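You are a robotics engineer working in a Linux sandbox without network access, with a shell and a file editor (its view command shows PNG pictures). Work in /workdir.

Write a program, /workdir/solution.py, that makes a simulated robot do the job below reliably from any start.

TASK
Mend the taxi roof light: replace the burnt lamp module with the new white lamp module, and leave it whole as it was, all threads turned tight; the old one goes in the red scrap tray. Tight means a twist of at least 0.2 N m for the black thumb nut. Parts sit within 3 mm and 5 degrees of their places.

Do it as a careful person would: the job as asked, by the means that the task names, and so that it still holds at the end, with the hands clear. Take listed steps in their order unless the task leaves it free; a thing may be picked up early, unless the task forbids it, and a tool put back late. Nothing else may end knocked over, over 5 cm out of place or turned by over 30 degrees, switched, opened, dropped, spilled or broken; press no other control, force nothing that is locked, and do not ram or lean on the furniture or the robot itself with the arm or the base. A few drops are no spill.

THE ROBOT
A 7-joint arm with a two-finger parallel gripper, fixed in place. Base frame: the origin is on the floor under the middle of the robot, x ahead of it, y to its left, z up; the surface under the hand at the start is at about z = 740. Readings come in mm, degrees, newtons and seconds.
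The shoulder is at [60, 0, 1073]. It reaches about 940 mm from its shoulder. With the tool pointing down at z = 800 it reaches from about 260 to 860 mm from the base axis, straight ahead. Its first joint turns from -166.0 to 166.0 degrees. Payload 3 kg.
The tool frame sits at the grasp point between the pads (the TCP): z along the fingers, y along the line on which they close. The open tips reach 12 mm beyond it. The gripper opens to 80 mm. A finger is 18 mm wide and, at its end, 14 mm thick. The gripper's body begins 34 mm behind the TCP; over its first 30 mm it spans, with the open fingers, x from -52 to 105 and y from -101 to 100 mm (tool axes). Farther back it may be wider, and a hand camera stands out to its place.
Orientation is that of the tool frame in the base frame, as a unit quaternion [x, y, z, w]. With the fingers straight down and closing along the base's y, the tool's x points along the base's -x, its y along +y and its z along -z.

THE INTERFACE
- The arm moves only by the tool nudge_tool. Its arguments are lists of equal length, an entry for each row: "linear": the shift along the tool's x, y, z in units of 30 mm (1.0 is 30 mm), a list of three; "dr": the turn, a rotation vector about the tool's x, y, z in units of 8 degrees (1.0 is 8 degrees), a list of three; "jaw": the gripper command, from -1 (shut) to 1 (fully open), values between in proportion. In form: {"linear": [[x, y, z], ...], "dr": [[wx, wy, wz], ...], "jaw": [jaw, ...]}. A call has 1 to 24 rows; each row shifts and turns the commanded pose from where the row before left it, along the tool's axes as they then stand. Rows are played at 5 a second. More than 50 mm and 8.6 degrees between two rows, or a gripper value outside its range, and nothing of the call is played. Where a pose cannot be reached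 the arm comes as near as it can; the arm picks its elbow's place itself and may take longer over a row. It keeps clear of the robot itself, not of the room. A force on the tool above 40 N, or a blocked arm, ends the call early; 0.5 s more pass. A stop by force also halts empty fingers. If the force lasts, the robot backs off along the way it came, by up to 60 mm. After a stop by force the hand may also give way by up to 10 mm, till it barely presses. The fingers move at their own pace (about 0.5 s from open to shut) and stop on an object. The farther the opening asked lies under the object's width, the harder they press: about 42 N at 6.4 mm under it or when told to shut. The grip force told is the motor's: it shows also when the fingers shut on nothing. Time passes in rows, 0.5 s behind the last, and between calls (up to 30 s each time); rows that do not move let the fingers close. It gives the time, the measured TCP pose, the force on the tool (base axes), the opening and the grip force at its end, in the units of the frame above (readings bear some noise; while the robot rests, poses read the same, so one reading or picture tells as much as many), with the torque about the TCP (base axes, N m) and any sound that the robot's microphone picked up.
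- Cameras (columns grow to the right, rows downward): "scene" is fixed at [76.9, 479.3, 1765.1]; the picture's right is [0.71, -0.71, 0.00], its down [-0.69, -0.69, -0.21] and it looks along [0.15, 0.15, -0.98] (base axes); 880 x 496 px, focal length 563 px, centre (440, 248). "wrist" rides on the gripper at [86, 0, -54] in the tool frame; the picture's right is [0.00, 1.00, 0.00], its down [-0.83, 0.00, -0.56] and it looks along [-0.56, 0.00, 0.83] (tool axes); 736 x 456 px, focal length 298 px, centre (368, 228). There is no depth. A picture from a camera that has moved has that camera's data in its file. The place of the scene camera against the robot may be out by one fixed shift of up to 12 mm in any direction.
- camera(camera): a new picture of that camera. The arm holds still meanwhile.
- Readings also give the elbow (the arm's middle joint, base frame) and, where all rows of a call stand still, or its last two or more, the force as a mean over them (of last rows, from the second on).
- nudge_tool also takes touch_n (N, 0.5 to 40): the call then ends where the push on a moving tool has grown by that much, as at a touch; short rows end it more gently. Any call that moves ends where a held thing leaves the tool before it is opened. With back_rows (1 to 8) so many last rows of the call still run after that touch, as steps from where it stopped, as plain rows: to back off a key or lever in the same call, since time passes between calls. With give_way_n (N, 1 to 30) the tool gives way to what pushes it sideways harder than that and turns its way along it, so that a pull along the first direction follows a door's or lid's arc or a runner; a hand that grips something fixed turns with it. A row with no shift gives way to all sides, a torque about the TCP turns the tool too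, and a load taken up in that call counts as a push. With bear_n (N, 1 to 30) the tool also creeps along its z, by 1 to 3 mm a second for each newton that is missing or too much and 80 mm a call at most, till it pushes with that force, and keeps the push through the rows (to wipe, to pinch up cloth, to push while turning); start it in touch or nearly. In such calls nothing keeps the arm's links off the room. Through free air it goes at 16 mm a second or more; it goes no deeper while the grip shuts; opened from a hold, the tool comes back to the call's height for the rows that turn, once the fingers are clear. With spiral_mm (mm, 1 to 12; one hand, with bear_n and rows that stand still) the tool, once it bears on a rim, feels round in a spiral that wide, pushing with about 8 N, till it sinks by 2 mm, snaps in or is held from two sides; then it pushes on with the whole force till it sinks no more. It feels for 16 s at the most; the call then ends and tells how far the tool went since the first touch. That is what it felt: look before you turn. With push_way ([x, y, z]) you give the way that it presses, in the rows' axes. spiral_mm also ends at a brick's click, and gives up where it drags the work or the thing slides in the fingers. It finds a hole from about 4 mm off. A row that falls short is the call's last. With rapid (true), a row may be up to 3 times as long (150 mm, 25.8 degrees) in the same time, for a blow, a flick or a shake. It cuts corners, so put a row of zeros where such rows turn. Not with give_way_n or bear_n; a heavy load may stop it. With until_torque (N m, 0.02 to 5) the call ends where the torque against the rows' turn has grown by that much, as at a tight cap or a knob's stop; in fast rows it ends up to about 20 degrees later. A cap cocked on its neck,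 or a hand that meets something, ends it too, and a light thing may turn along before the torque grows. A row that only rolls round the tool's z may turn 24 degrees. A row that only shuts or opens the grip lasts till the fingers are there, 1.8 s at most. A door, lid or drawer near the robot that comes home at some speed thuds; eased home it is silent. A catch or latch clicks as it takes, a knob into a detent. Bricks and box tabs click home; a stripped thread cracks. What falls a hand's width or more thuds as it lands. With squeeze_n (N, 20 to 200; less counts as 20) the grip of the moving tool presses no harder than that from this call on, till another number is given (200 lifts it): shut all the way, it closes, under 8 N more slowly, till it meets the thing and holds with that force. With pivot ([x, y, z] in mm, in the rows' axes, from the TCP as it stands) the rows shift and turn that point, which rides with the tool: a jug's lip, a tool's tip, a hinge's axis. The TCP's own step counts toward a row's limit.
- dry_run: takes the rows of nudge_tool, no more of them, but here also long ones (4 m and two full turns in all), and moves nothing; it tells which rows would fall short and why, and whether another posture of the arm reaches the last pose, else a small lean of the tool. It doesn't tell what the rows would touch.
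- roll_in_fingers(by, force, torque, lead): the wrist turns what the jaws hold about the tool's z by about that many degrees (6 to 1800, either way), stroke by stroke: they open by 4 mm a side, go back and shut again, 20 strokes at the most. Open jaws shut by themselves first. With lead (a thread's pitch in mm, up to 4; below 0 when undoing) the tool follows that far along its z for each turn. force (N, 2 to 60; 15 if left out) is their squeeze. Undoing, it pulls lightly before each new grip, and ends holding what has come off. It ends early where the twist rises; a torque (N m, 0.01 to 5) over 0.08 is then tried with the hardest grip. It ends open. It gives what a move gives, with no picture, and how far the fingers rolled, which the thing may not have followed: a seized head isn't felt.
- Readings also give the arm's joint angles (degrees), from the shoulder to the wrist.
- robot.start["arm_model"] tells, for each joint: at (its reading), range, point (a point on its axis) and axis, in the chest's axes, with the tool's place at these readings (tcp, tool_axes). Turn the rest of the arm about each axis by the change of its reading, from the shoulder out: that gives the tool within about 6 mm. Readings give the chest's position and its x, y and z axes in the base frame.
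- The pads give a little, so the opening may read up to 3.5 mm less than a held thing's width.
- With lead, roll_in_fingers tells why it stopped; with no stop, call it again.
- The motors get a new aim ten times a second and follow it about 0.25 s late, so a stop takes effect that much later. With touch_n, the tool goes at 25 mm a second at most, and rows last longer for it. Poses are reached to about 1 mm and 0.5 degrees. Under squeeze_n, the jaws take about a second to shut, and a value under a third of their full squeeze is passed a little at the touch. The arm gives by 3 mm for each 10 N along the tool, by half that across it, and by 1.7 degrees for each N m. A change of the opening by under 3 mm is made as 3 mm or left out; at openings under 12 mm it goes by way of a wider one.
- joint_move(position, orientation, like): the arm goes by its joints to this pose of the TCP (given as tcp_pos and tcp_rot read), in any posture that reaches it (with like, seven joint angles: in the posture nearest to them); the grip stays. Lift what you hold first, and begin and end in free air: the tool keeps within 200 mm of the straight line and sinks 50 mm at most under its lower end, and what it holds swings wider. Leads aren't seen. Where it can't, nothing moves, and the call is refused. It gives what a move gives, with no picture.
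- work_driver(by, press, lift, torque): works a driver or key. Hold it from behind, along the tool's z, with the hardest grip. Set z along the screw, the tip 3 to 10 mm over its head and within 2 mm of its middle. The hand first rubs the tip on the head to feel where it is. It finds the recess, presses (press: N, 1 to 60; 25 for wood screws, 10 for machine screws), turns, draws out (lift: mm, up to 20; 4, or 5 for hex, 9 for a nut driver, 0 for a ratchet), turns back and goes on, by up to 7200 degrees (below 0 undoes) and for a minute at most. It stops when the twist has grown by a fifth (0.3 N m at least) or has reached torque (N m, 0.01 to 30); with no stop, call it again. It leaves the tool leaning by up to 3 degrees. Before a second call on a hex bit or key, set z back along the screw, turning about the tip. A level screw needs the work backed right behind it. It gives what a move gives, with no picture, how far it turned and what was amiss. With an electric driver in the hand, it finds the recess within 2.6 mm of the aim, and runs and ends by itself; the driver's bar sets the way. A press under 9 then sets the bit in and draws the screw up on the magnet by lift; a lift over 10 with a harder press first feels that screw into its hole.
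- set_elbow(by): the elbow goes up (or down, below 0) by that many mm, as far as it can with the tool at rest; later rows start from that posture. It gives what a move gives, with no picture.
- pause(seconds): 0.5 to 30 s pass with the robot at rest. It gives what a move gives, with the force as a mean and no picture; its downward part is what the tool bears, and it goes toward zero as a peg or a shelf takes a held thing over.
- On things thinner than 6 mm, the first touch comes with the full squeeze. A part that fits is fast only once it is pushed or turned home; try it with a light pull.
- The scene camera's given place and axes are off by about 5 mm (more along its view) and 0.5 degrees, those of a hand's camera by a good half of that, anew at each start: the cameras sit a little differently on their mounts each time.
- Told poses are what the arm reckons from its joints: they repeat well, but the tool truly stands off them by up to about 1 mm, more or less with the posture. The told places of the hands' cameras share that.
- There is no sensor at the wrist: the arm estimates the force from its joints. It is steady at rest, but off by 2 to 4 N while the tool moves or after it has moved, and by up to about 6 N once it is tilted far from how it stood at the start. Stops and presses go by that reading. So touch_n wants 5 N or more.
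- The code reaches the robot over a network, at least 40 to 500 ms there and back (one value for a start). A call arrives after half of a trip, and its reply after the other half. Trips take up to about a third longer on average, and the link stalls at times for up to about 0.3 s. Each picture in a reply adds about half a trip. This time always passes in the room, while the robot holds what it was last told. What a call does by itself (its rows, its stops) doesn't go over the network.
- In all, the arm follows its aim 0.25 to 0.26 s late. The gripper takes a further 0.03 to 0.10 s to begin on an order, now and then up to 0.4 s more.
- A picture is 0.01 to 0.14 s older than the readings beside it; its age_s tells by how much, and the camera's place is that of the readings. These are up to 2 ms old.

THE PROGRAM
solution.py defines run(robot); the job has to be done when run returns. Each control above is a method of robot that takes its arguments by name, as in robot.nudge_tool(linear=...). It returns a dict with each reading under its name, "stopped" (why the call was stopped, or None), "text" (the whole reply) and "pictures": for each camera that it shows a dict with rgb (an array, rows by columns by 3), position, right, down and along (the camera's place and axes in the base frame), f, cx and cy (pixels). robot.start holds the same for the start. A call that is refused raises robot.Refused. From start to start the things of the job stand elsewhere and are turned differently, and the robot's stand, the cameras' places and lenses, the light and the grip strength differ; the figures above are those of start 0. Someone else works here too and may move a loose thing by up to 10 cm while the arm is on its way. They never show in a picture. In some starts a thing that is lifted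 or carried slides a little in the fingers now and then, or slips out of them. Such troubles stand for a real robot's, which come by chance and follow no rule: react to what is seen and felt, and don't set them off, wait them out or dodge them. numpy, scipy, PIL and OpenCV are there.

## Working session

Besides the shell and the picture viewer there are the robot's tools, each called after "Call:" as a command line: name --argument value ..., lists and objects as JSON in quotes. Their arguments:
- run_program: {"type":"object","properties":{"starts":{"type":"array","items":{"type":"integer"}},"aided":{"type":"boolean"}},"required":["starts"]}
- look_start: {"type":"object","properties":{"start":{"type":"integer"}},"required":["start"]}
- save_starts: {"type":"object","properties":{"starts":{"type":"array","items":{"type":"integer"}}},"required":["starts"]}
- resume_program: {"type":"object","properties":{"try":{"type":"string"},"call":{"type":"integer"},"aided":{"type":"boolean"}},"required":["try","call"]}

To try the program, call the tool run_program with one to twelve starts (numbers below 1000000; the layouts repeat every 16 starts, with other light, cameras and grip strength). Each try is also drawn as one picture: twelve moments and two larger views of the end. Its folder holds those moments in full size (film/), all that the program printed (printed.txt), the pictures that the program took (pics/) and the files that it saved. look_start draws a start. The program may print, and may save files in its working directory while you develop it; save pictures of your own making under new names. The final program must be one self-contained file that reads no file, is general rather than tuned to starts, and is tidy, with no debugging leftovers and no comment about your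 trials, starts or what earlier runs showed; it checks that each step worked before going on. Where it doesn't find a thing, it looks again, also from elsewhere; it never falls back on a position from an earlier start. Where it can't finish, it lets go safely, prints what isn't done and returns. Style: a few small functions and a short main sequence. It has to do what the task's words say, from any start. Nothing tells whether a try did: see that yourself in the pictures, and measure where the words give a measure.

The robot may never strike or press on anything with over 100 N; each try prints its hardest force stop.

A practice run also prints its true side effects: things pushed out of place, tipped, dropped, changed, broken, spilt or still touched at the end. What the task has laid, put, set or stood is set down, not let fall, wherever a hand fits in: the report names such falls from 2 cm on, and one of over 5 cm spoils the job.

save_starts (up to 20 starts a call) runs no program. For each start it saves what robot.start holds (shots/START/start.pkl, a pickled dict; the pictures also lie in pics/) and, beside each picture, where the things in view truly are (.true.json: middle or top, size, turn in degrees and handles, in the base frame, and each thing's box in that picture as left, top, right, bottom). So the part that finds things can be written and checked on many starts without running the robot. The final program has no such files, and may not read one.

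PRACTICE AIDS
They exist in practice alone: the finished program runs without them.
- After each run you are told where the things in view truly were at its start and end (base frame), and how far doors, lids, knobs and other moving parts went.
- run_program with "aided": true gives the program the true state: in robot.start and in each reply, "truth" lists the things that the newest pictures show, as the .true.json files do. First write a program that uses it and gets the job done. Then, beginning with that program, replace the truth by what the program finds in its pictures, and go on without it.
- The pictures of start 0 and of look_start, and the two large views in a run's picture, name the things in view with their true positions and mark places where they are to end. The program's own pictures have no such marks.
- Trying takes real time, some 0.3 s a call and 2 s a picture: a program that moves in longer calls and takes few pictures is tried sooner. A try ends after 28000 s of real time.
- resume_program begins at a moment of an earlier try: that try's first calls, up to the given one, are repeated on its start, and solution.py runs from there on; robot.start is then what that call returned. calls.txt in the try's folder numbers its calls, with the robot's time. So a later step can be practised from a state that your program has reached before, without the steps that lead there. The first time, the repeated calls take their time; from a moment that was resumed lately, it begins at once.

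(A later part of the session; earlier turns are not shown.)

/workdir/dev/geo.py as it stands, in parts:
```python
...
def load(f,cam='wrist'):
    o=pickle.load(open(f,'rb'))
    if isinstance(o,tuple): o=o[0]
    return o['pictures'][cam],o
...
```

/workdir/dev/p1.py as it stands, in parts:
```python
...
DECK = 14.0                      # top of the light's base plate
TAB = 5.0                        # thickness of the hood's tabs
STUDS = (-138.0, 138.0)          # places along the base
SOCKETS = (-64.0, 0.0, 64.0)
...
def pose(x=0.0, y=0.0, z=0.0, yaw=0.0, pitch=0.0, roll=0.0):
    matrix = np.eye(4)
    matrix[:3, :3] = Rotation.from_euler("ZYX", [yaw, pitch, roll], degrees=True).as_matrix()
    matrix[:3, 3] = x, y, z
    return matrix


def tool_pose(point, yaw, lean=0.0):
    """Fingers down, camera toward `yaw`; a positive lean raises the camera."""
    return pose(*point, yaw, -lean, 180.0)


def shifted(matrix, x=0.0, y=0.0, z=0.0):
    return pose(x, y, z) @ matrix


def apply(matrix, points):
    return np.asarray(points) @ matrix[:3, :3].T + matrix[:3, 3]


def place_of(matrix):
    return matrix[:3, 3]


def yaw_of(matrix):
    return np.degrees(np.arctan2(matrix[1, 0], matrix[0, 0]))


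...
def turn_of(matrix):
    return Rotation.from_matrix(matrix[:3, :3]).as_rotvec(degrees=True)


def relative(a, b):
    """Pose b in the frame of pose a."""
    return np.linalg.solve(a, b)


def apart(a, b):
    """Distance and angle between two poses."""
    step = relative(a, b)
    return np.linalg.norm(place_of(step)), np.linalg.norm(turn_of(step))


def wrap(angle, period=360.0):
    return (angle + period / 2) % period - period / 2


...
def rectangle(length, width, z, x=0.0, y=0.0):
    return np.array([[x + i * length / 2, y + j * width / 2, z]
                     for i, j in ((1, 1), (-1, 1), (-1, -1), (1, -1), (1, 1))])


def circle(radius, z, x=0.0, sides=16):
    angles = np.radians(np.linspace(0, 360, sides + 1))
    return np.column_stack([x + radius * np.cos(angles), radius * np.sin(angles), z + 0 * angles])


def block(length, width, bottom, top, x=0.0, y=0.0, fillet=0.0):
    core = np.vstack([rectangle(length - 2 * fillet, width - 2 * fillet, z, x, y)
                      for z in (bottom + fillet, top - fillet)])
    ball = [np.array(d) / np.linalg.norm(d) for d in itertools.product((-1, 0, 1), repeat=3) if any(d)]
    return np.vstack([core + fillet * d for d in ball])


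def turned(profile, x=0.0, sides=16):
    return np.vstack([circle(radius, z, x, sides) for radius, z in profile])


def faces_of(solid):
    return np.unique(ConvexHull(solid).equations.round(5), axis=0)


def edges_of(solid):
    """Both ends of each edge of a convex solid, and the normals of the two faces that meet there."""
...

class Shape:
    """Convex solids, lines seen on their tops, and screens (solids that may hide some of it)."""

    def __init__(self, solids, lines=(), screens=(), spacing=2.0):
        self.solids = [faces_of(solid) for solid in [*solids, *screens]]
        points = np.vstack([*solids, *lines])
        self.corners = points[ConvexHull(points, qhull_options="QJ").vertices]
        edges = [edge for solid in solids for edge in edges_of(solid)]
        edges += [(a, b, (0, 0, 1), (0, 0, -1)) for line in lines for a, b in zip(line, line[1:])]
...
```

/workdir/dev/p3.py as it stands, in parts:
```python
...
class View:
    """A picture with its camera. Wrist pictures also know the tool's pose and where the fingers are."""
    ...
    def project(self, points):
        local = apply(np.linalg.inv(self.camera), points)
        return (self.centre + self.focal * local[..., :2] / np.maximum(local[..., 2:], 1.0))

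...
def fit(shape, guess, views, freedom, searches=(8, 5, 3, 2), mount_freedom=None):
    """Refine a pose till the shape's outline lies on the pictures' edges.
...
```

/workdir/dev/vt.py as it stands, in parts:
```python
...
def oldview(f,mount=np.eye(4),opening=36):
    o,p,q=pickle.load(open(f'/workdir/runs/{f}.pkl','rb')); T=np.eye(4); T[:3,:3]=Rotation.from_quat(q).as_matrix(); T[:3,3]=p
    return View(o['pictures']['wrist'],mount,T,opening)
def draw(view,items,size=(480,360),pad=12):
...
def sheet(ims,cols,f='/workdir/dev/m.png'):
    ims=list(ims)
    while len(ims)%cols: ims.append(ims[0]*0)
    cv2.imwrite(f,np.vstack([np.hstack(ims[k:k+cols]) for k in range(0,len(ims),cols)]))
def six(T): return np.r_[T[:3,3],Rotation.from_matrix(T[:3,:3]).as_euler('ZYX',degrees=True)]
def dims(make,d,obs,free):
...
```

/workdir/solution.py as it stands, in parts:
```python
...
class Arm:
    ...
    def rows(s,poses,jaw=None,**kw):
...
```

View /workdir/dev/m.png

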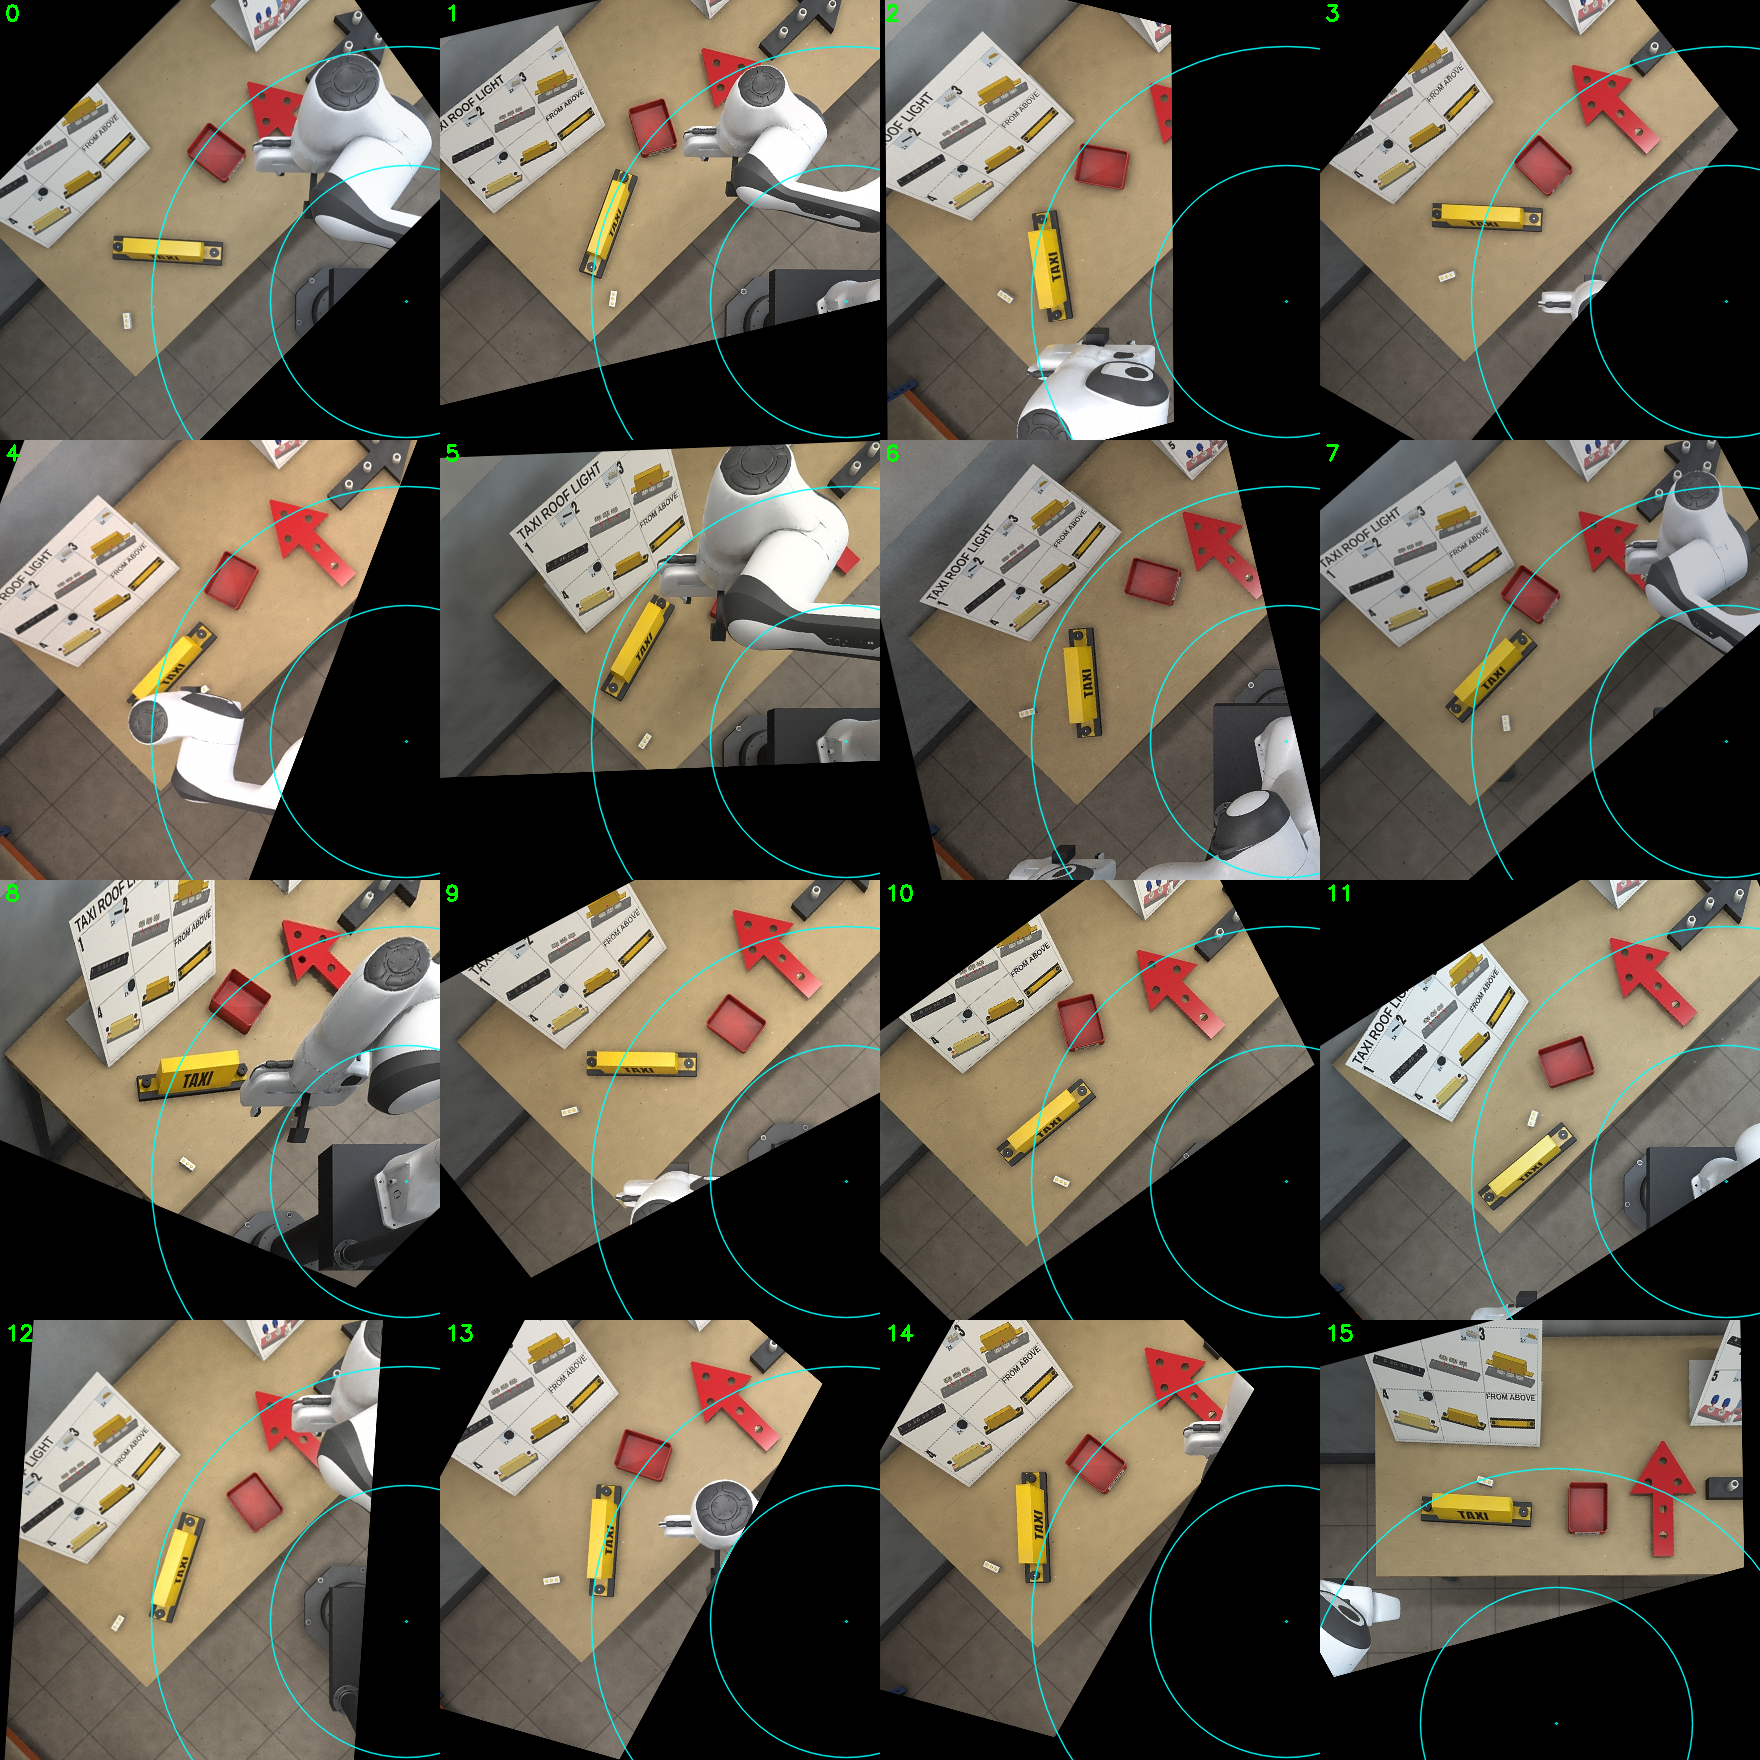

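```bash
cd /workdir; cat > dev/t2.py <<'E'
for s in range(16):
    d=pickle.load(open(f'shots/{s}/start.pkl','rb')); print(s,d['chest position'],d['arm_model']['point'][0],d['pictures']['wrist']['f'],d['pictures']['scene']['f'],end=' | ')
def crop(f,c,r=110):
    o=pickle.load(open(f'/workdir/runs/{f}.pkl','rb'))[0]['pictures']['wrist']; v=View(o,pose(-2.2,0.6,4.8)); p=v.project(np.array(c,float))
    s=480/(2*r)
    return cv2.warpAffine(o['rgb'][:,:,::-1].copy(),np.array([[s,0,240-s*p[0]],[0,s,180-s*p[1]]]),(480,360),flags=cv2.INTER_CUBIC)
sheet([crop('006_start6/in1',(171,585,765),70),crop('006_start6/in2',(234,590,765),90),crop('007_start6/top0',(234,590,765),90),crop('007_start6/hole',(147,758,748),50),
crop('006_start6/parked97',pickle.load(open('runs/006_start6/parked97.pkl','rb'))[1]-np.array([0,0,30]),120),crop('006_start6/held97',pickle.load(open('runs/006_start6/held97.pkl','rb'))[1]-np.array([0,0,15]),120),
crop('007_start6/out',pickle.load(open('runs/007_start6/out.pkl','rb'))[1]-np.array([0,0,15]),140),crop('007_start6/hole',(234,590,755),90),crop('006_start6/hood1',pickle.load(open('runs/006_start6/hood1.pkl','rb'))[1]-np.array([0,0,60]),360)],3)
E
cat dev/p1.py dev/p3.py dev/vt.py dev/t2.py > dev/run.py; python3 dev/run.py; ls runs/00[2-9]*/*.pkl | tr '\n' ' '
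```

```text
0 [-0.0, 0.1, 1073.0] [60.0, 0.0, 0.0] 298.3 562.6 | 1 [-0.2, -0.2, 1073.1] [60.0, 0.0, 0.0] 298.3 681.4 | 2 [-0.0, 0.2, 1073.0] [60.0, 0.0, 0.0] 298.3 681.4 | 3 [0.1, 0.0, 1073.0] [60.0, 0.0, 0.0] 298.3 616.2 | 4 [0.1, -0.1, 1073.0] [60.0, 0.0, 0.0] 298.3 681.4 | 5 [-0.0, 0.0, 1073.1] [60.0, 0.0, 0.0] 298.3 567.6 | 6 [-0.1, -0.0, 1073.1] [60.0, 0.0, 0.0] 298.3 681.4 | 7 [-0.1, 0.1, 1073.0] [60.0, 0.0, 0.0] 298.3 681.4 | 8 [-0.1, 0.0, 1072.9] [60.0, 0.0, 0.0] 298.3 681.4 | 9 [0.1, 0.2, 1073.0] [60.0, 0.0, 0.0] 298.3 588.7 | 10 [-0.2, 0.1, 1073.1] [60.0, 0.0, 0.0] 298.3 659.6 | 11 [0.1, -0.0, 1073.1] [60.0, 0.0, 0.0] 298.3 554.2 | 12 [-0.0, 0.1, 1073.1] [60.0, 0.0, 0.0] 298.3 511.2 | 13 [-0.0, -0.1, 1073.0] [60.0, 0.0, 0.0] 298.3 631.4 | 14 [0.2, -0.1, 1072.9] [60.0, 0.0, 0.0] 298.3 681.4 | 15 [0.0, 0.1, 1073.0] [60.0, 0.0, 0.0] 298.3 638.1 | runs/002_start0/a.pkl runs/002_start0/b.pkl runs/002_start0/c.pkl runs/002_start0/cs.pkl runs/002_start0/d.pkl runs/002_start0/ds.pkl runs/002_start0/e.pkl runs/002_start0/f.pkl runs/002_start0/g.pkl runs/003_start0/g.pkl runs/003_start0/h.pkl runs/003_start0/t.pkl runs/004_start0/u0.pkl runs/004_start0/u10.pkl runs/004_start0/u100.pkl runs/004_start0/u105.pkl runs/004_start0/u110.pkl runs/004_start0/u115.pkl runs/004_start0/u120.pkl runs/004_start0/u125.pkl runs/004_start0/u130.pkl runs/004_start0/u135.pkl runs/004_start0/u15.pkl runs/004_start0/u20.pkl runs/004_start0/u25.pkl runs/004_start0/u30.pkl runs/004_start0/u35.pkl runs/004_start0/u40.pkl runs/004_start0/u45.pkl runs/004_start0/u5.pkl runs/004_start0/u50.pkl runs/004_start0/u55.pkl runs/004_start0/u60.pkl runs/004_start0/u65.pkl runs/004_start0/u70.pkl runs/004_start0/u75.pkl runs/004_start0/u80.pkl runs/004_start0/u85.pkl runs/004_start0/u90.pkl runs/004_start0/u95.pkl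 runs/005_start0/held565.pkl runs/005_start0/held841.pkl runs/005_start0/hood0.pkl runs/005_start0/hood1.pkl runs/005_start0/in0.pkl runs/005_start0/in1.pkl runs/005_start0/in2.pkl runs/005_start0/in3.pkl runs/005_start0/parked565.pkl runs/005_start0/parked841.pkl runs/005_start0/t.pkl runs/006_start6/held372.pkl runs/006_start6/held97.pkl runs/006_start6/hood0.pkl runs/006_start6/hood1.pkl runs/006_start6/in0.pkl runs/006_start6/in1.pkl runs/006_start6/in2.pkl runs/006_start6/in3.pkl runs/006_start6/lift372.pkl runs/006_start6/lift97.pkl runs/006_start6/parked372.pkl runs/006_start6/parked97.pkl runs/006_start6/t.pkl runs/007_start6/hole.pkl runs/007_start6/out.pkl runs/007_start6/out2.pkl runs/007_start6/t.pkl runs/007_start6/top0.pkl runs/007_start6/top1.pkl runs/008_start6/t.pkl runs/009_start6/t.pkl 
```

View /workdir/dev/m.png

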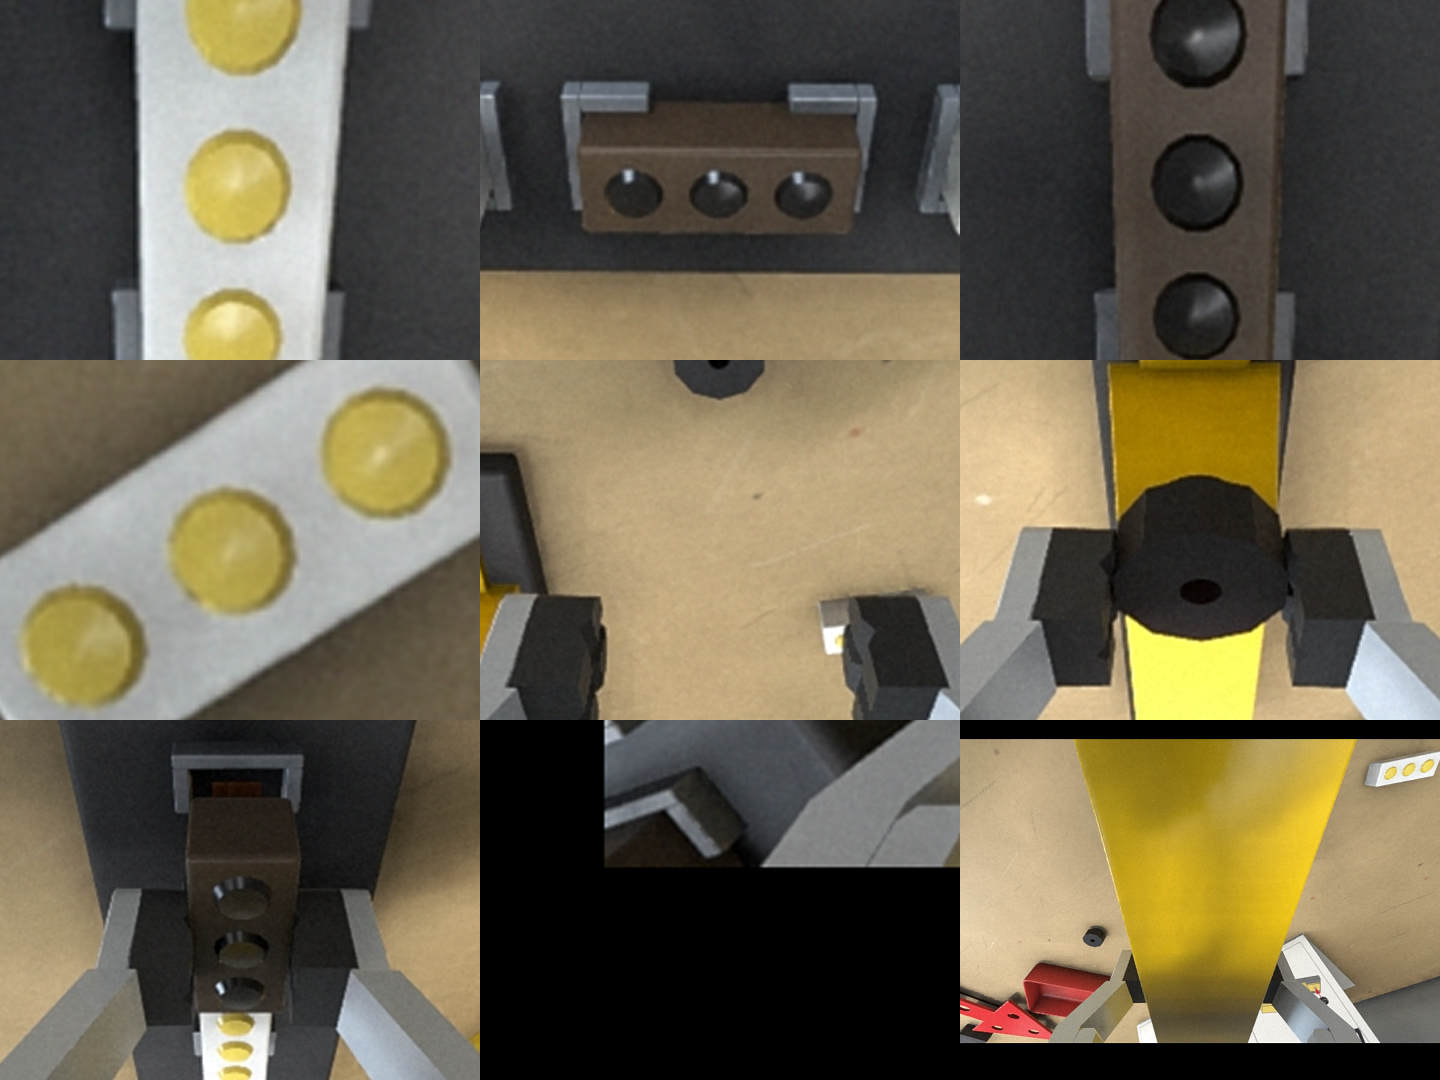

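```bash
cd /workdir; cat > dev/t1.py <<'E'
def mod(L,W,H,fl,r,r1,h,sp): return Shape([block(L,W,0,H,fillet=max(fl,0.05)),*[turned([(r,H),(r1,H+h)],x) for x in (-sp,0,sp)]],screens=[block(52,25,0,4.8)] if SEAT else [])
def base(L,W,fl,hl,hw,hz,sr,arm):
    st=[turned([(sr,14),(sr,30.7),(1.7,32)],x) for x in STUDS]
    U=[np.array([[x+s*arm,-hw,hz],[x+s*hl,-hw,hz],[x+s*hl,hw,hz],[x+s*arm,hw,hz]]) for x in SOCKETS for s in (-1,1)]
    return Shape([block(L,W,0,14,fillet=fl),*st],U,[block(46,18,14,27,x) for x in SOCKETS],spacing=3)
V=[oldview('006_start6/'+n,opening=80) for n in ('in0','in1','in2','in3')]+[oldview('007_start6/top0')]
d=[320,70,3,26.4,12.4,19,3,13]
B,q=fit(base(*d),pose(234.7,590,740,4.4),V,(10,10,0.01,5,0,0),(12,8,5,3,2,2),(3,3,3,.5,.5,.5)); mount=relative(V[0].told,V[0].camera); print(six(B),q,six(mount))
H=oldview('007_start6/hole',mount,80)
SEAT=1
obs=[(B@pose(x,0,14),V) for x in (-64,0,64)]
sm=dims(mod,[46,18,12,1,5,4,2,14],obs,(5,5,0.01,5,0,0)); print([six(relative(B,o[0])) for o in obs])
SEAT=0
o2=[(pose(147,758,740,-75),[H,oldview('006_start6/hood1',mount,46)])]
sm2=dims(mod,[46,18,12,1,5,4,2,14],o2,(5,5,0.01,5,0,0))
def nut(R,h0,rn,rb): return Shape([turned([(R,h0),(R,17)],sides=10),turned([(rn,0),(rn,h0)])],[circle(rb,17)])
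P=[oldview('006_start6/parked97',mount,60),oldview('006_start6/parked372',mount,60)]
on=[(pose(*v.tool[:2,3],740,yaw_of(v.tool)),[v]) for v in P]
sn=dims(nut,[14,6,8,3],on,(5,5,0.01,15,0,0)); print([six(relative(v.tool@pose(roll=180),o[0])) for v,o in zip(P,on)])
Hn=[oldview('006_start6/'+n,mount,27) for n in ('lift97','held97','held372')]
oh=[(pose(*v.tool[:3,3]-(0,0,21),yaw_of(v.tool)),[v]) for v in Hn]
for k,(at,vs) in enumerate(oh):
    at,q=fit(nut(14,6,8,3),at,vs,(3,1,0.01,15,0,0)); oh[k]=(at,vs); print(six(relative(vs[0].tool@pose(roll=180),at)),q)
    at,q=fit(nut(14,6,8,3),at,vs,(3,3,3,15,5,0)); print('   free',six(relative(vs[0].tool@pose(roll=180),at)),q)
sheet([draw(V[1],[(sm,obs[0][0])]),draw(V[2],[(sm,obs[1][0])]),draw(V[2],[(sm,obs[2][0])]),draw(H,[(sm2,o2[0][0])]),*[draw(o[1][0],[(sn,o[0])]) for o in on+oh]],3)
E
cat dev/p1.py dev/p3.py dev/vt.py dev/t1.py > dev/run.py; time python3 dev/run.py
```

```text
[234.46 589.4  740.     4.58   0.     0.  ] 0.961826857532379 [-2.16  0.6   4.75 -0.14 -0.1   0.07]
dims [47.05 18.5  13.2   1.25  4.62  4.9   2.15 14.05] 1.0298200895687895 0.6299810246679317
[array([-63.7 ,   0.07,  14.  ,  -0.01,   0.  ,   0.  ]), array([ 0.01,  0.02, 14.01, -0.08,  0.  ,  0.  ]), array([64.62,  0.04, 14.  ,  0.  ,  0.  ,  0.  ])]
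dims [46.62 18.43 13.05  1.25  5.    4.22  2.6  14.15] 0.7406295841564712 0.8127208480565371
dims [14.    6.3   6.12  3.05] 0.08599692932945222 1.0
[array([  -0.53,   -0.34, -120.  ,    1.51,    0.11,    0.01]), array([  -0.7 ,   -0.67, -120.4 ,   -3.03,    0.11,   -0.12])]
[  1.62   0.04 -21.     2.65   0.11   0.01] 0.7
   free [ -0.01   0.03 -22.32   2.19   0.77   0.01] 0.9137931034482759
[  1.77   0.22 -21.     0.66   0.12  -0.11] 0.6101694915254238
   free [ -0.06   0.17 -22.53   1.57   0.5   -0.11] 0.9137931034482759
[  1.65   0.11 -20.99   0.14  -0.23   0.11] 0.8983050847457628
   free [  0.35   0.03 -21.99  -3.21   0.15   0.12] 0.9166666666666666
real	0m11.697s
user	0m11.712s
sys	0m0.138s
```

View /workdir/dev/m.png

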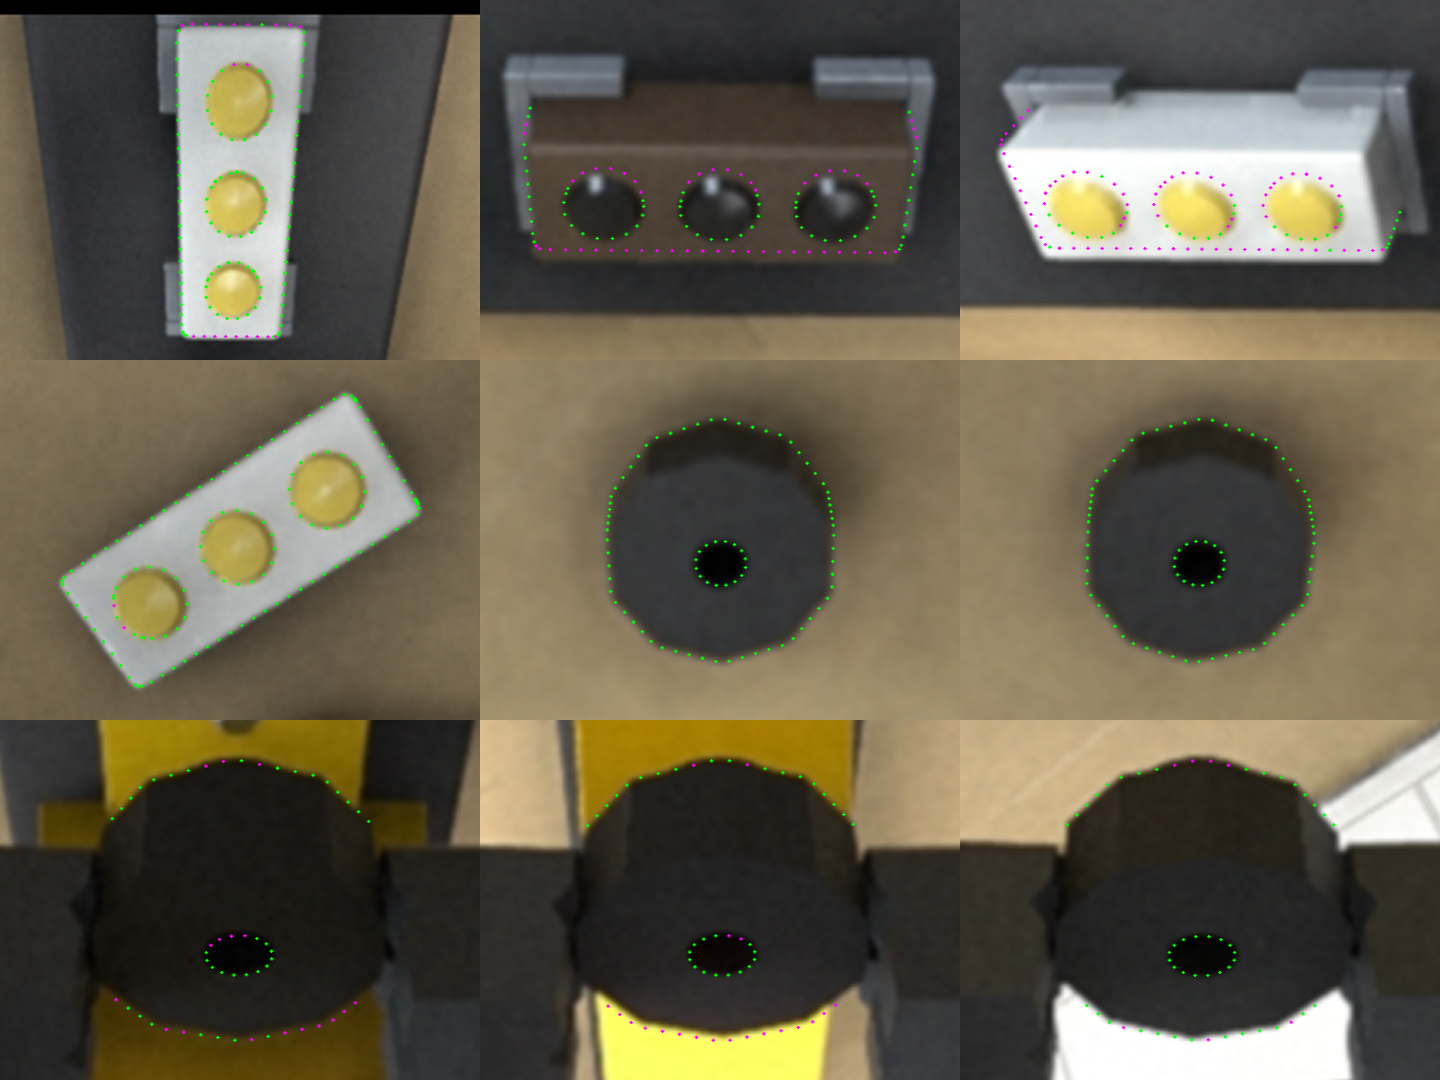

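```bash
cd /workdir; python3 - <<'E'
s=open('dev/t1.py').read()
s=s.replace('[46,18,12,1,5,4,2,14]','[46,18,14,1,5,4.3,1.2,14]')
s=s[:s.index('def nut')]+'''
def hood(L,L1,W0,W1,TL,TW,r):
    return Shape([np.vstack([rectangle(L,W0,0),rectangle(L1,W1,70)]),block(TL,TW,0,5)],[circle(r,5,x) for x in STUDS],spacing=3)
oh=[(pose(330,724,740,-17),[H,V[0],V[2]]),(pose(234.4,589.4,754,4.6),[oldview('006_start6/lift97',mount,27),oldview('006_start6/held97',mount,27),oldview('006_start6/hood0',mount,80)])]
shd=dims(hood,[210,210,58,38,312,36,3.5],oh,(5,5,0.01,5,0,0)); print([six(o[0]) for o in oh])
O=oldview('007_start6/out',mount,18); at,q=fit(sm2,pose(*O.tool[:3,3]-(0,0,19),yaw_of(O.tool)),[O],(3,3,3,3,5,0)); print(six(relative(O.tool@pose(roll=180),at)),q)
sheet([draw(V[1],[(sm,obs[0][0])]),draw(V[2],[(sm,obs[1][0])]),draw(V[2],[(sm,obs[2][0])]),draw(H,[(sm2,o2[0][0])]),draw(O,[(sm2,at)]),*[draw(v,[(shd,o[0])]) for o in oh for v in o[1]]],4)
'''
open('dev/t1.py','w').write(s)
E
cat dev/p1.py dev/p3.py dev/vt.py dev/t1.py > dev/run.py; time python3 dev/run.py
```

```text
[234.46 589.4  740.     4.58   0.     0.  ] 0.961826857532379 [-2.16  0.6   4.75 -0.14 -0.1   0.07]
dims [46.35 18.3  15.38  1.6   5.    3.75  1.5  14.  ] 0.3964113241663209 0.9634146341463414
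[array([-63.83,   0.05,  14.01,  -0.01,   0.  ,   0.  ]), array([ 0.03,  0.01, 14.01, -0.05,  0.  ,  0.  ]), array([63.96,  0.02, 14.01, -0.  ,  0.  ,  0.  ])]
dims [46.25 18.1  14.38  1.15  4.92  3.92  1.43 14.  ] 0.4711087134855888 0.9809160305343512
dims [209.87 209.15  57.6   38.   311.75  36.     3.67] 0.5006011177625017 0.9662650602409638
[array([329.99, 724.21, 740.  , -17.05,   0.  ,   0.  ]), array([234.01, 589.35, 754.  ,   4.51,   0.  ,   0.  ])]
[  1.71   0.24 -17.96   0.16  -0.18   0.23] 0.875
real	0m13.147s
user	0m13.211s
sys	0m0.085s
```

View /workdir/dev/m.png

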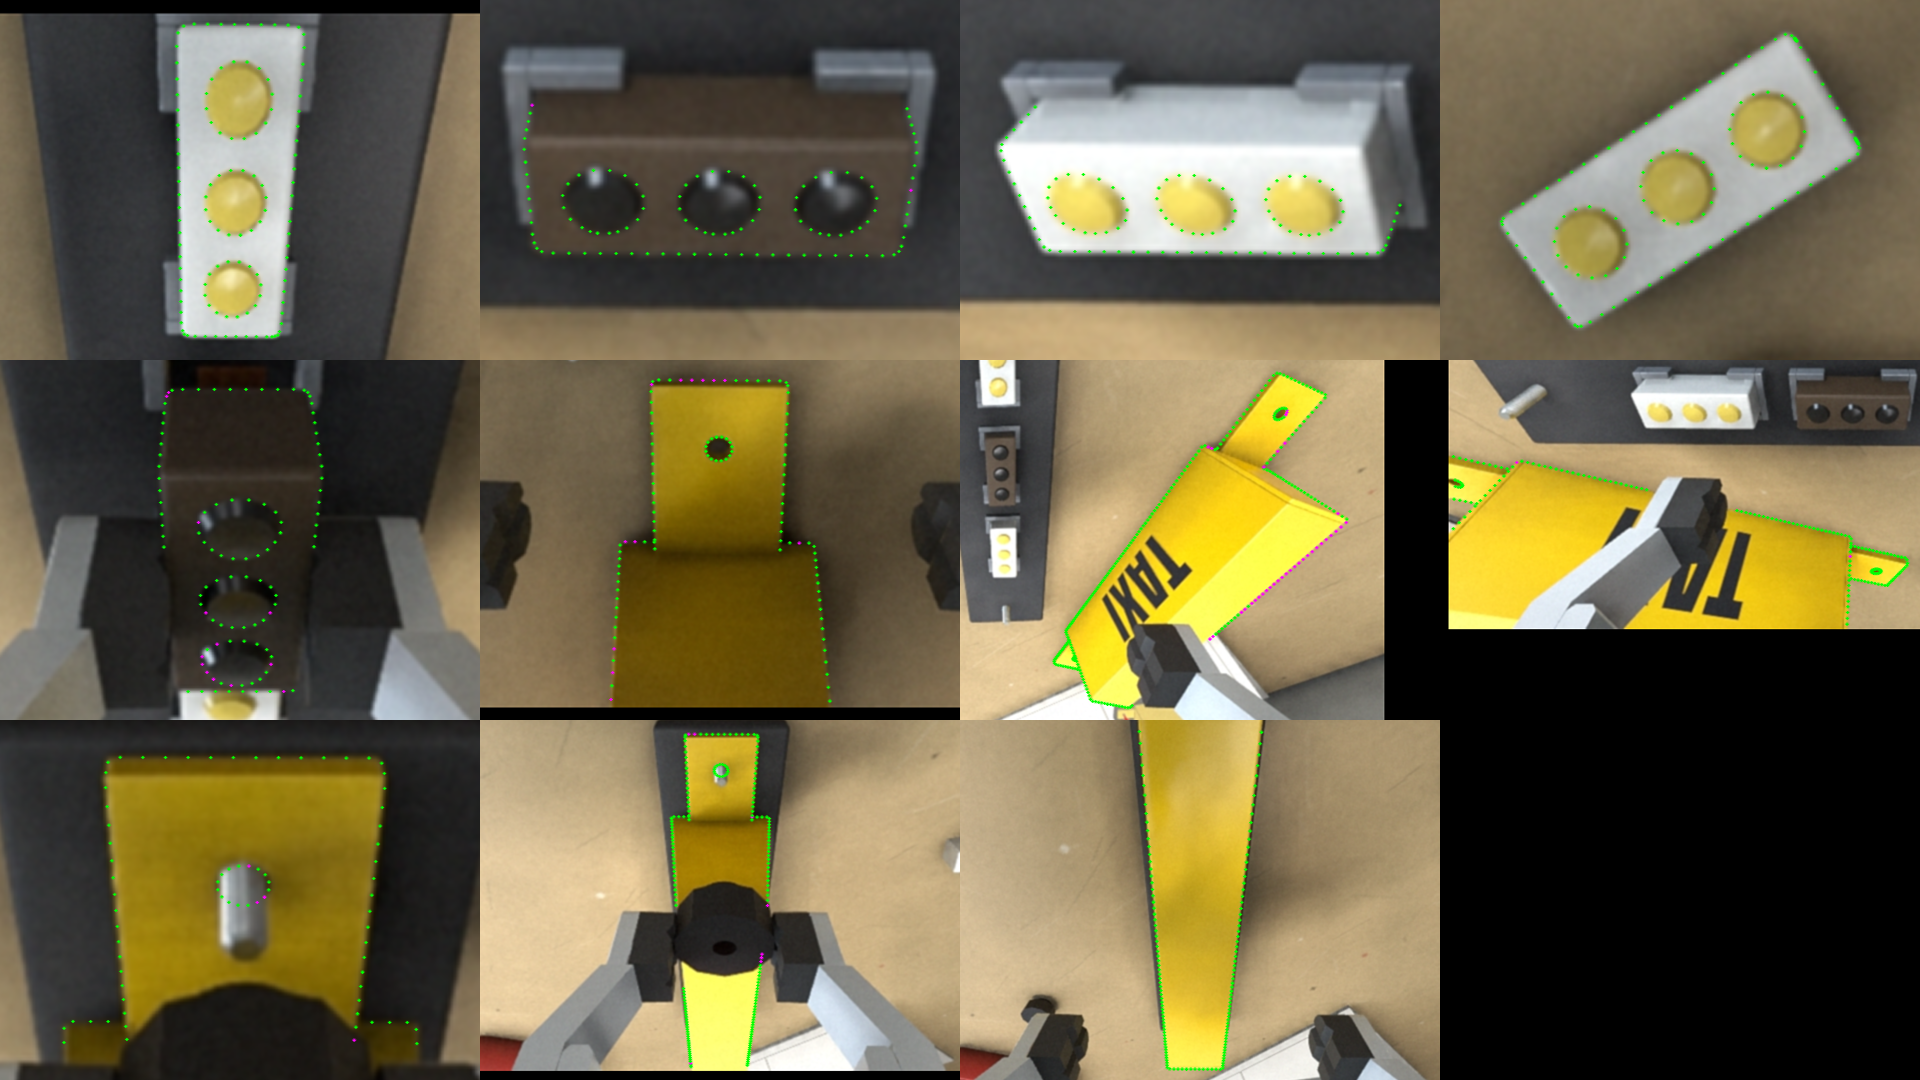

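```bash
cd /workdir; python3 - <<'E'
s=open('dev/p1.py').read()
a=s.index('class Shape:'); 
s=s[:a]+'''def cloud(low, high, pitch=12.0):
    """Points on the bottom and the top of a box."""
    xs, ys = (np.linspace(a, b, int((b - a) / pitch) + 2) for a, b in zip(low[:2], high[:2]))
    return np.array(list(itertools.product(xs, ys, (low[2], high[2]))))


class Shape:
    """Convex solids, lines seen on their tops, and screens (solids that may hide some of it)."""

    def __init__(self, solids, lines=(), screens=(), spacing=2.0):
        self.solids = [faces_of(solid) for solid in [*solids, *screens]]
        self.boxes = [(solid.min(axis=0), solid.max(axis=0)) for solid in [*solids, *screens]]
        self.cloud = np.vstack([cloud(*box) for box in self.boxes])
        self.corners = np.vstack(solids)[ConvexHull(np.vstack(solids)).vertices]
        self.middle = (self.corners.min(axis=0) + self.corners.max(axis=0)) / 2
        edges = [edge for solid in solids for edge in edges_of(solid)]
        edges += [(a, b, (0, 0, 1), (0, 0, -1)) for line in lines for a, b in zip(line, line[1:])]
        samples = []
        for a, b, left, right in edges:
            length = np.linalg.norm(b - a)
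            count = int(np.ceil(length / spacing))
            samples += [(a + (b - a) * (k + 0.5) / count, (b - a) / length, left, right) for k in range(count)]
        self.points, self.tangents, self.left, self.right = np.array(samples).transpose(1, 0, 2)

    def hides(self, at, points, eye):
        """Which of the points the shape, standing at `at`, hides from `eye`."""
        points, eye = local(at, points), local(at, eye)
        hidden = np.zeros(len(points), bool)
        for faces in self.solids:
            start = points @ faces[:, :3].T + faces[:, 3] + 0.05
            rate = (eye - points) @ faces[:, :3].T + 1e-9
            enter = np.where(rate < 0, -start / rate, 0).max(axis=1)
            leave = np.where(rate > 0, -start / rate, 1).min(axis=1)
            hidden |= enter < leave
        return hidden

    def outline(self, at, eye):
        """Which edge samples lie between a face turned to `eye` and one turned away."""
        sight = local(at, eye) - self.points
        return np.flatnonzero((sight * self.left).sum(axis=1) * (sight * self.right).sum(axis=1) < 0)

    def distance(self, at, points):
        points = local(at, points)
        return min(np.linalg.norm(points - points.clip(*box), axis=1).min() for box in self.boxes)


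def finger(side):
    """A solid that encloses one finger, in the tool frame with the jaws shut."""
    return np.vstack([rectangle(width, thick, z, y=side * thick / 2)
                      for width, thick, z in ((19, 15, 12), (21, 19, -8), (24, 29, -34))])


def holder(x, end):
    """The outer rim of one of the two brackets of a module's socket."""
    return np.array([[x + end * along, across, DECK + RIM]
                     for along, across in ((14, -12.4), (26.4, -12.4), (26.4, 12.4), (14, 12.4))])


BASE = Shape([block(320, 70, 0, DECK, fillet=3), *(turned([(3, DECK), (3, 30.7), (1.7, 32)], x) for x in STUDS)],
             [holder(x, end) for x in SOCKETS for end in (-1, 1)],
             [block(47, 19, DECK, DECK + 16, x) for x in SOCKETS], spacing=3)
HOOD = Shape([np.vstack([rectangle(210, 57.6, 0), rectangle(209.4, 38, 70)]), block(312, 36, 0, TAB)],
             [circle(3.6, TAB, x) for x in STUDS], spacing=3)
NUT = Shape([turned([(14, 6), (14, 17)], sides=10), turned([(6, 0), (6, 6)])], [circle(3, 17)])
MODULE = Shape([block(46.2, 18.2, 0, 15.1, fillet=1.5), *(turned([(5, 15.1), (3.8, 16.6)], x) for x in (-14, 0, 14))])
TRAY = Shape([np.vstack([turned([(10, 0), (10, 35)]) + corner for corner in rectangle(90, 120, 0)])], spacing=4)
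FINGERS = {side: Shape([finger(side)], spacing=10) for side in (-1, 1)}
HAND = np.vstack([cloud((-32, -103, -100), (32, 103, -34)),       # the gripper's body,
                  cloud((-75, -45, -130), (-32, 45, -45)),        # its rear housing
                  cloud((32, -25, -100), (112, 25, -45))])        # and the camera
'''
s=s.replace('''def place_of(matrix):''','''def local(matrix, points):
    return (np.asarray(points) - matrix[:3, 3]) @ matrix[:3, :3]


def place_of(matrix):''')
s=s.replace('''STUDS = (-138''','''RIM = 5.0                        # height of the sockets' rims
STUDS = (-138''')
open('dev/p1.py','w').write(s)
E
cat > dev/p4.py <<'E'


# ---------------------------------------------------------------- moving

SHOULDER = np.array([60.0, 0.0, 1073.0])
WRIST_MIDDLE, WRIST_RANGE = 225.0, 164.0      # tool yaw, counted from the arm's direction


def azimuth(point):
    return np.degrees(np.arctan2(point[1] - SHOULDER[1], point[0] - SHOULDER[0]))


def wrist_turn(tool):
    """How far the last joint stands from the middle of its range."""
    return wrap(yaw_of(tool) - azimuth(place_of(tool)) - WRIST_MIDDLE)


def reach_left(tool):
    """How much farther the arm could stretch at this pose of the tool."""
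    x, y, z = local(tool, SHOULDER)
    return 719.0 - np.hypot(z + 207.0, np.hypot(x, y) - 88.0)


def route(start, goal, step):
    """Poses along the straight line, turning the way that keeps the wrist off its stops."""
    def numbers(tool):
        _, pitch, roll = Rotation.from_matrix(tool[:3, :3]).as_euler("ZYX", degrees=True)
        return np.array([*place_of(tool), azimuth(place_of(tool)) + WRIST_MIDDLE + wrist_turn(tool), pitch, roll % 360])

    a, b = numbers(start), numbers(goal)
    count = int(max(np.linalg.norm((b - a)[:3]) / step, np.linalg.norm((b - a)[3:]) / 7.5)) + 1
    return [pose(*row) for row in np.linspace(a, b, count + 1)]


class Arm:
    def __init__(self, robot):
        self.robot, self.reading = robot, robot.start
        self.opening = 80.0
        self.sounds = ""

    @property
    def at(self):
        tool = pose(*self.reading["tcp_pos"])
        tool[:3, :3] = Rotation.from_quat(self.reading["tcp_rot"]).as_matrix()
        return tool

    @property
    def width(self):
        return self.reading["gripper_width"]

    def play(self, rows, **options):
        """Play rows of (step in the tool frame, opening). False if they were stopped."""
        for first in range(0, len(rows), 24):
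            steps, openings = zip(*rows[first:first + 24])
            self.reading = self.robot.nudge_tool(linear=[(place_of(step) / 30).tolist() for step in steps],
                                                 dr=[(turn_of(step) / 8).tolist() for step in steps],
                                                 jaw=[opening / 40 - 1 for opening in openings], **options)
            self.opening = openings[-1]
            self.sounds += str(self.reading.get("heard", ""))
            if self.reading["stopped"] or "out of reach" in self.reading["text"]:
                return False
        return True

    def move(self, goal, step=40.0, **options):
        poses = route(self.at, goal, step)
        return self.play([(relative(a, b), self.opening) for a, b in zip(poses, poses[1:])], **options)

    def rise(self, by, step=10.0, **options):
        return self.move(shifted(self.at, z=by), step, **options)

    def settle(self, goal, within=0.25):
        """Take out what the joints' friction has left of the way to a nearby goal."""
        for _ in range(5):
            if max(apart(self.at, goal)) > within:
                self.move(goal, 5)

    def jaws(self, opening):
        self.play([(np.eye(4), opening)])


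def overview_pose(direction):
    """The hand drawn back and high, with its camera looking out over the table."""
    return pose(*SHOULDER, direction) @ tool_pose((420, 0, 0), 180, -12)
E
cat > dev/e9.py <<'E'

import pickle
def run(robot):
    arm=Arm(robot); D=[]
    def pic(tag,cam='wrist'):
        o=robot.camera(camera=cam); D.append(dict(tag=tag,cam=cam,pic=o['pictures'][cam],tool=arm.at,width=arm.width,truth=o['truth']))
    c=robot.start['pictures']['scene']; aim=c['position']+c['along']*(740-c['position'][2])/c['along'][2]; az=azimuth(aim)
    for t in (-30,30,0):
        ok=arm.move(overview_pose(az+t)); pic('o'); pic('o','scene')
    T={t['name']:t for d in D for t in d['truth'] if 'centre' in t}
    b=T['roof light base']; B=pose(*b['centre'][:2],740,b['yaw'])
    near=min((apply(B,(x,0,0)) for x in STUDS),key=lambda p:np.linalg.norm(p-SHOULDER))
    a=azimuth(near); out=[]
    for turn,h in ((-110,130),(-45,220),(20,130),(90,130)):
        g=tool_pose(near+(0,0,h),a+225+turn)
        while reach_left(g)<110: g=shifted(g,-10*np.cos(np.radians(a)),-10*np.sin(np.radians(a)))
        ok=arm.move(g); pic('c'); out.append((ok,round(apart(arm.at,g)[0],1),arm.reading['joint angles'][6]))
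    print(round(az),out,arm.reading['clock'])
    pickle.dump(D,open('D.pkl','wb'))
E
cat dev/p1.py dev/p4.py dev/e9.py > solution.py; python3 -c "
import time;t=time.time()
import solution as s;print(time.time()-t,len(s.HAND),[(len(x.points),len(x.cloud)) for x in (s.BASE,s.HOOD,s.NUT,s.MODULE,s.TRAY)])"
```

```text
0.5488221645355225 452 [(2090, 498), (946, 508), (288, 50), (684, 54), (424, 286)]
```

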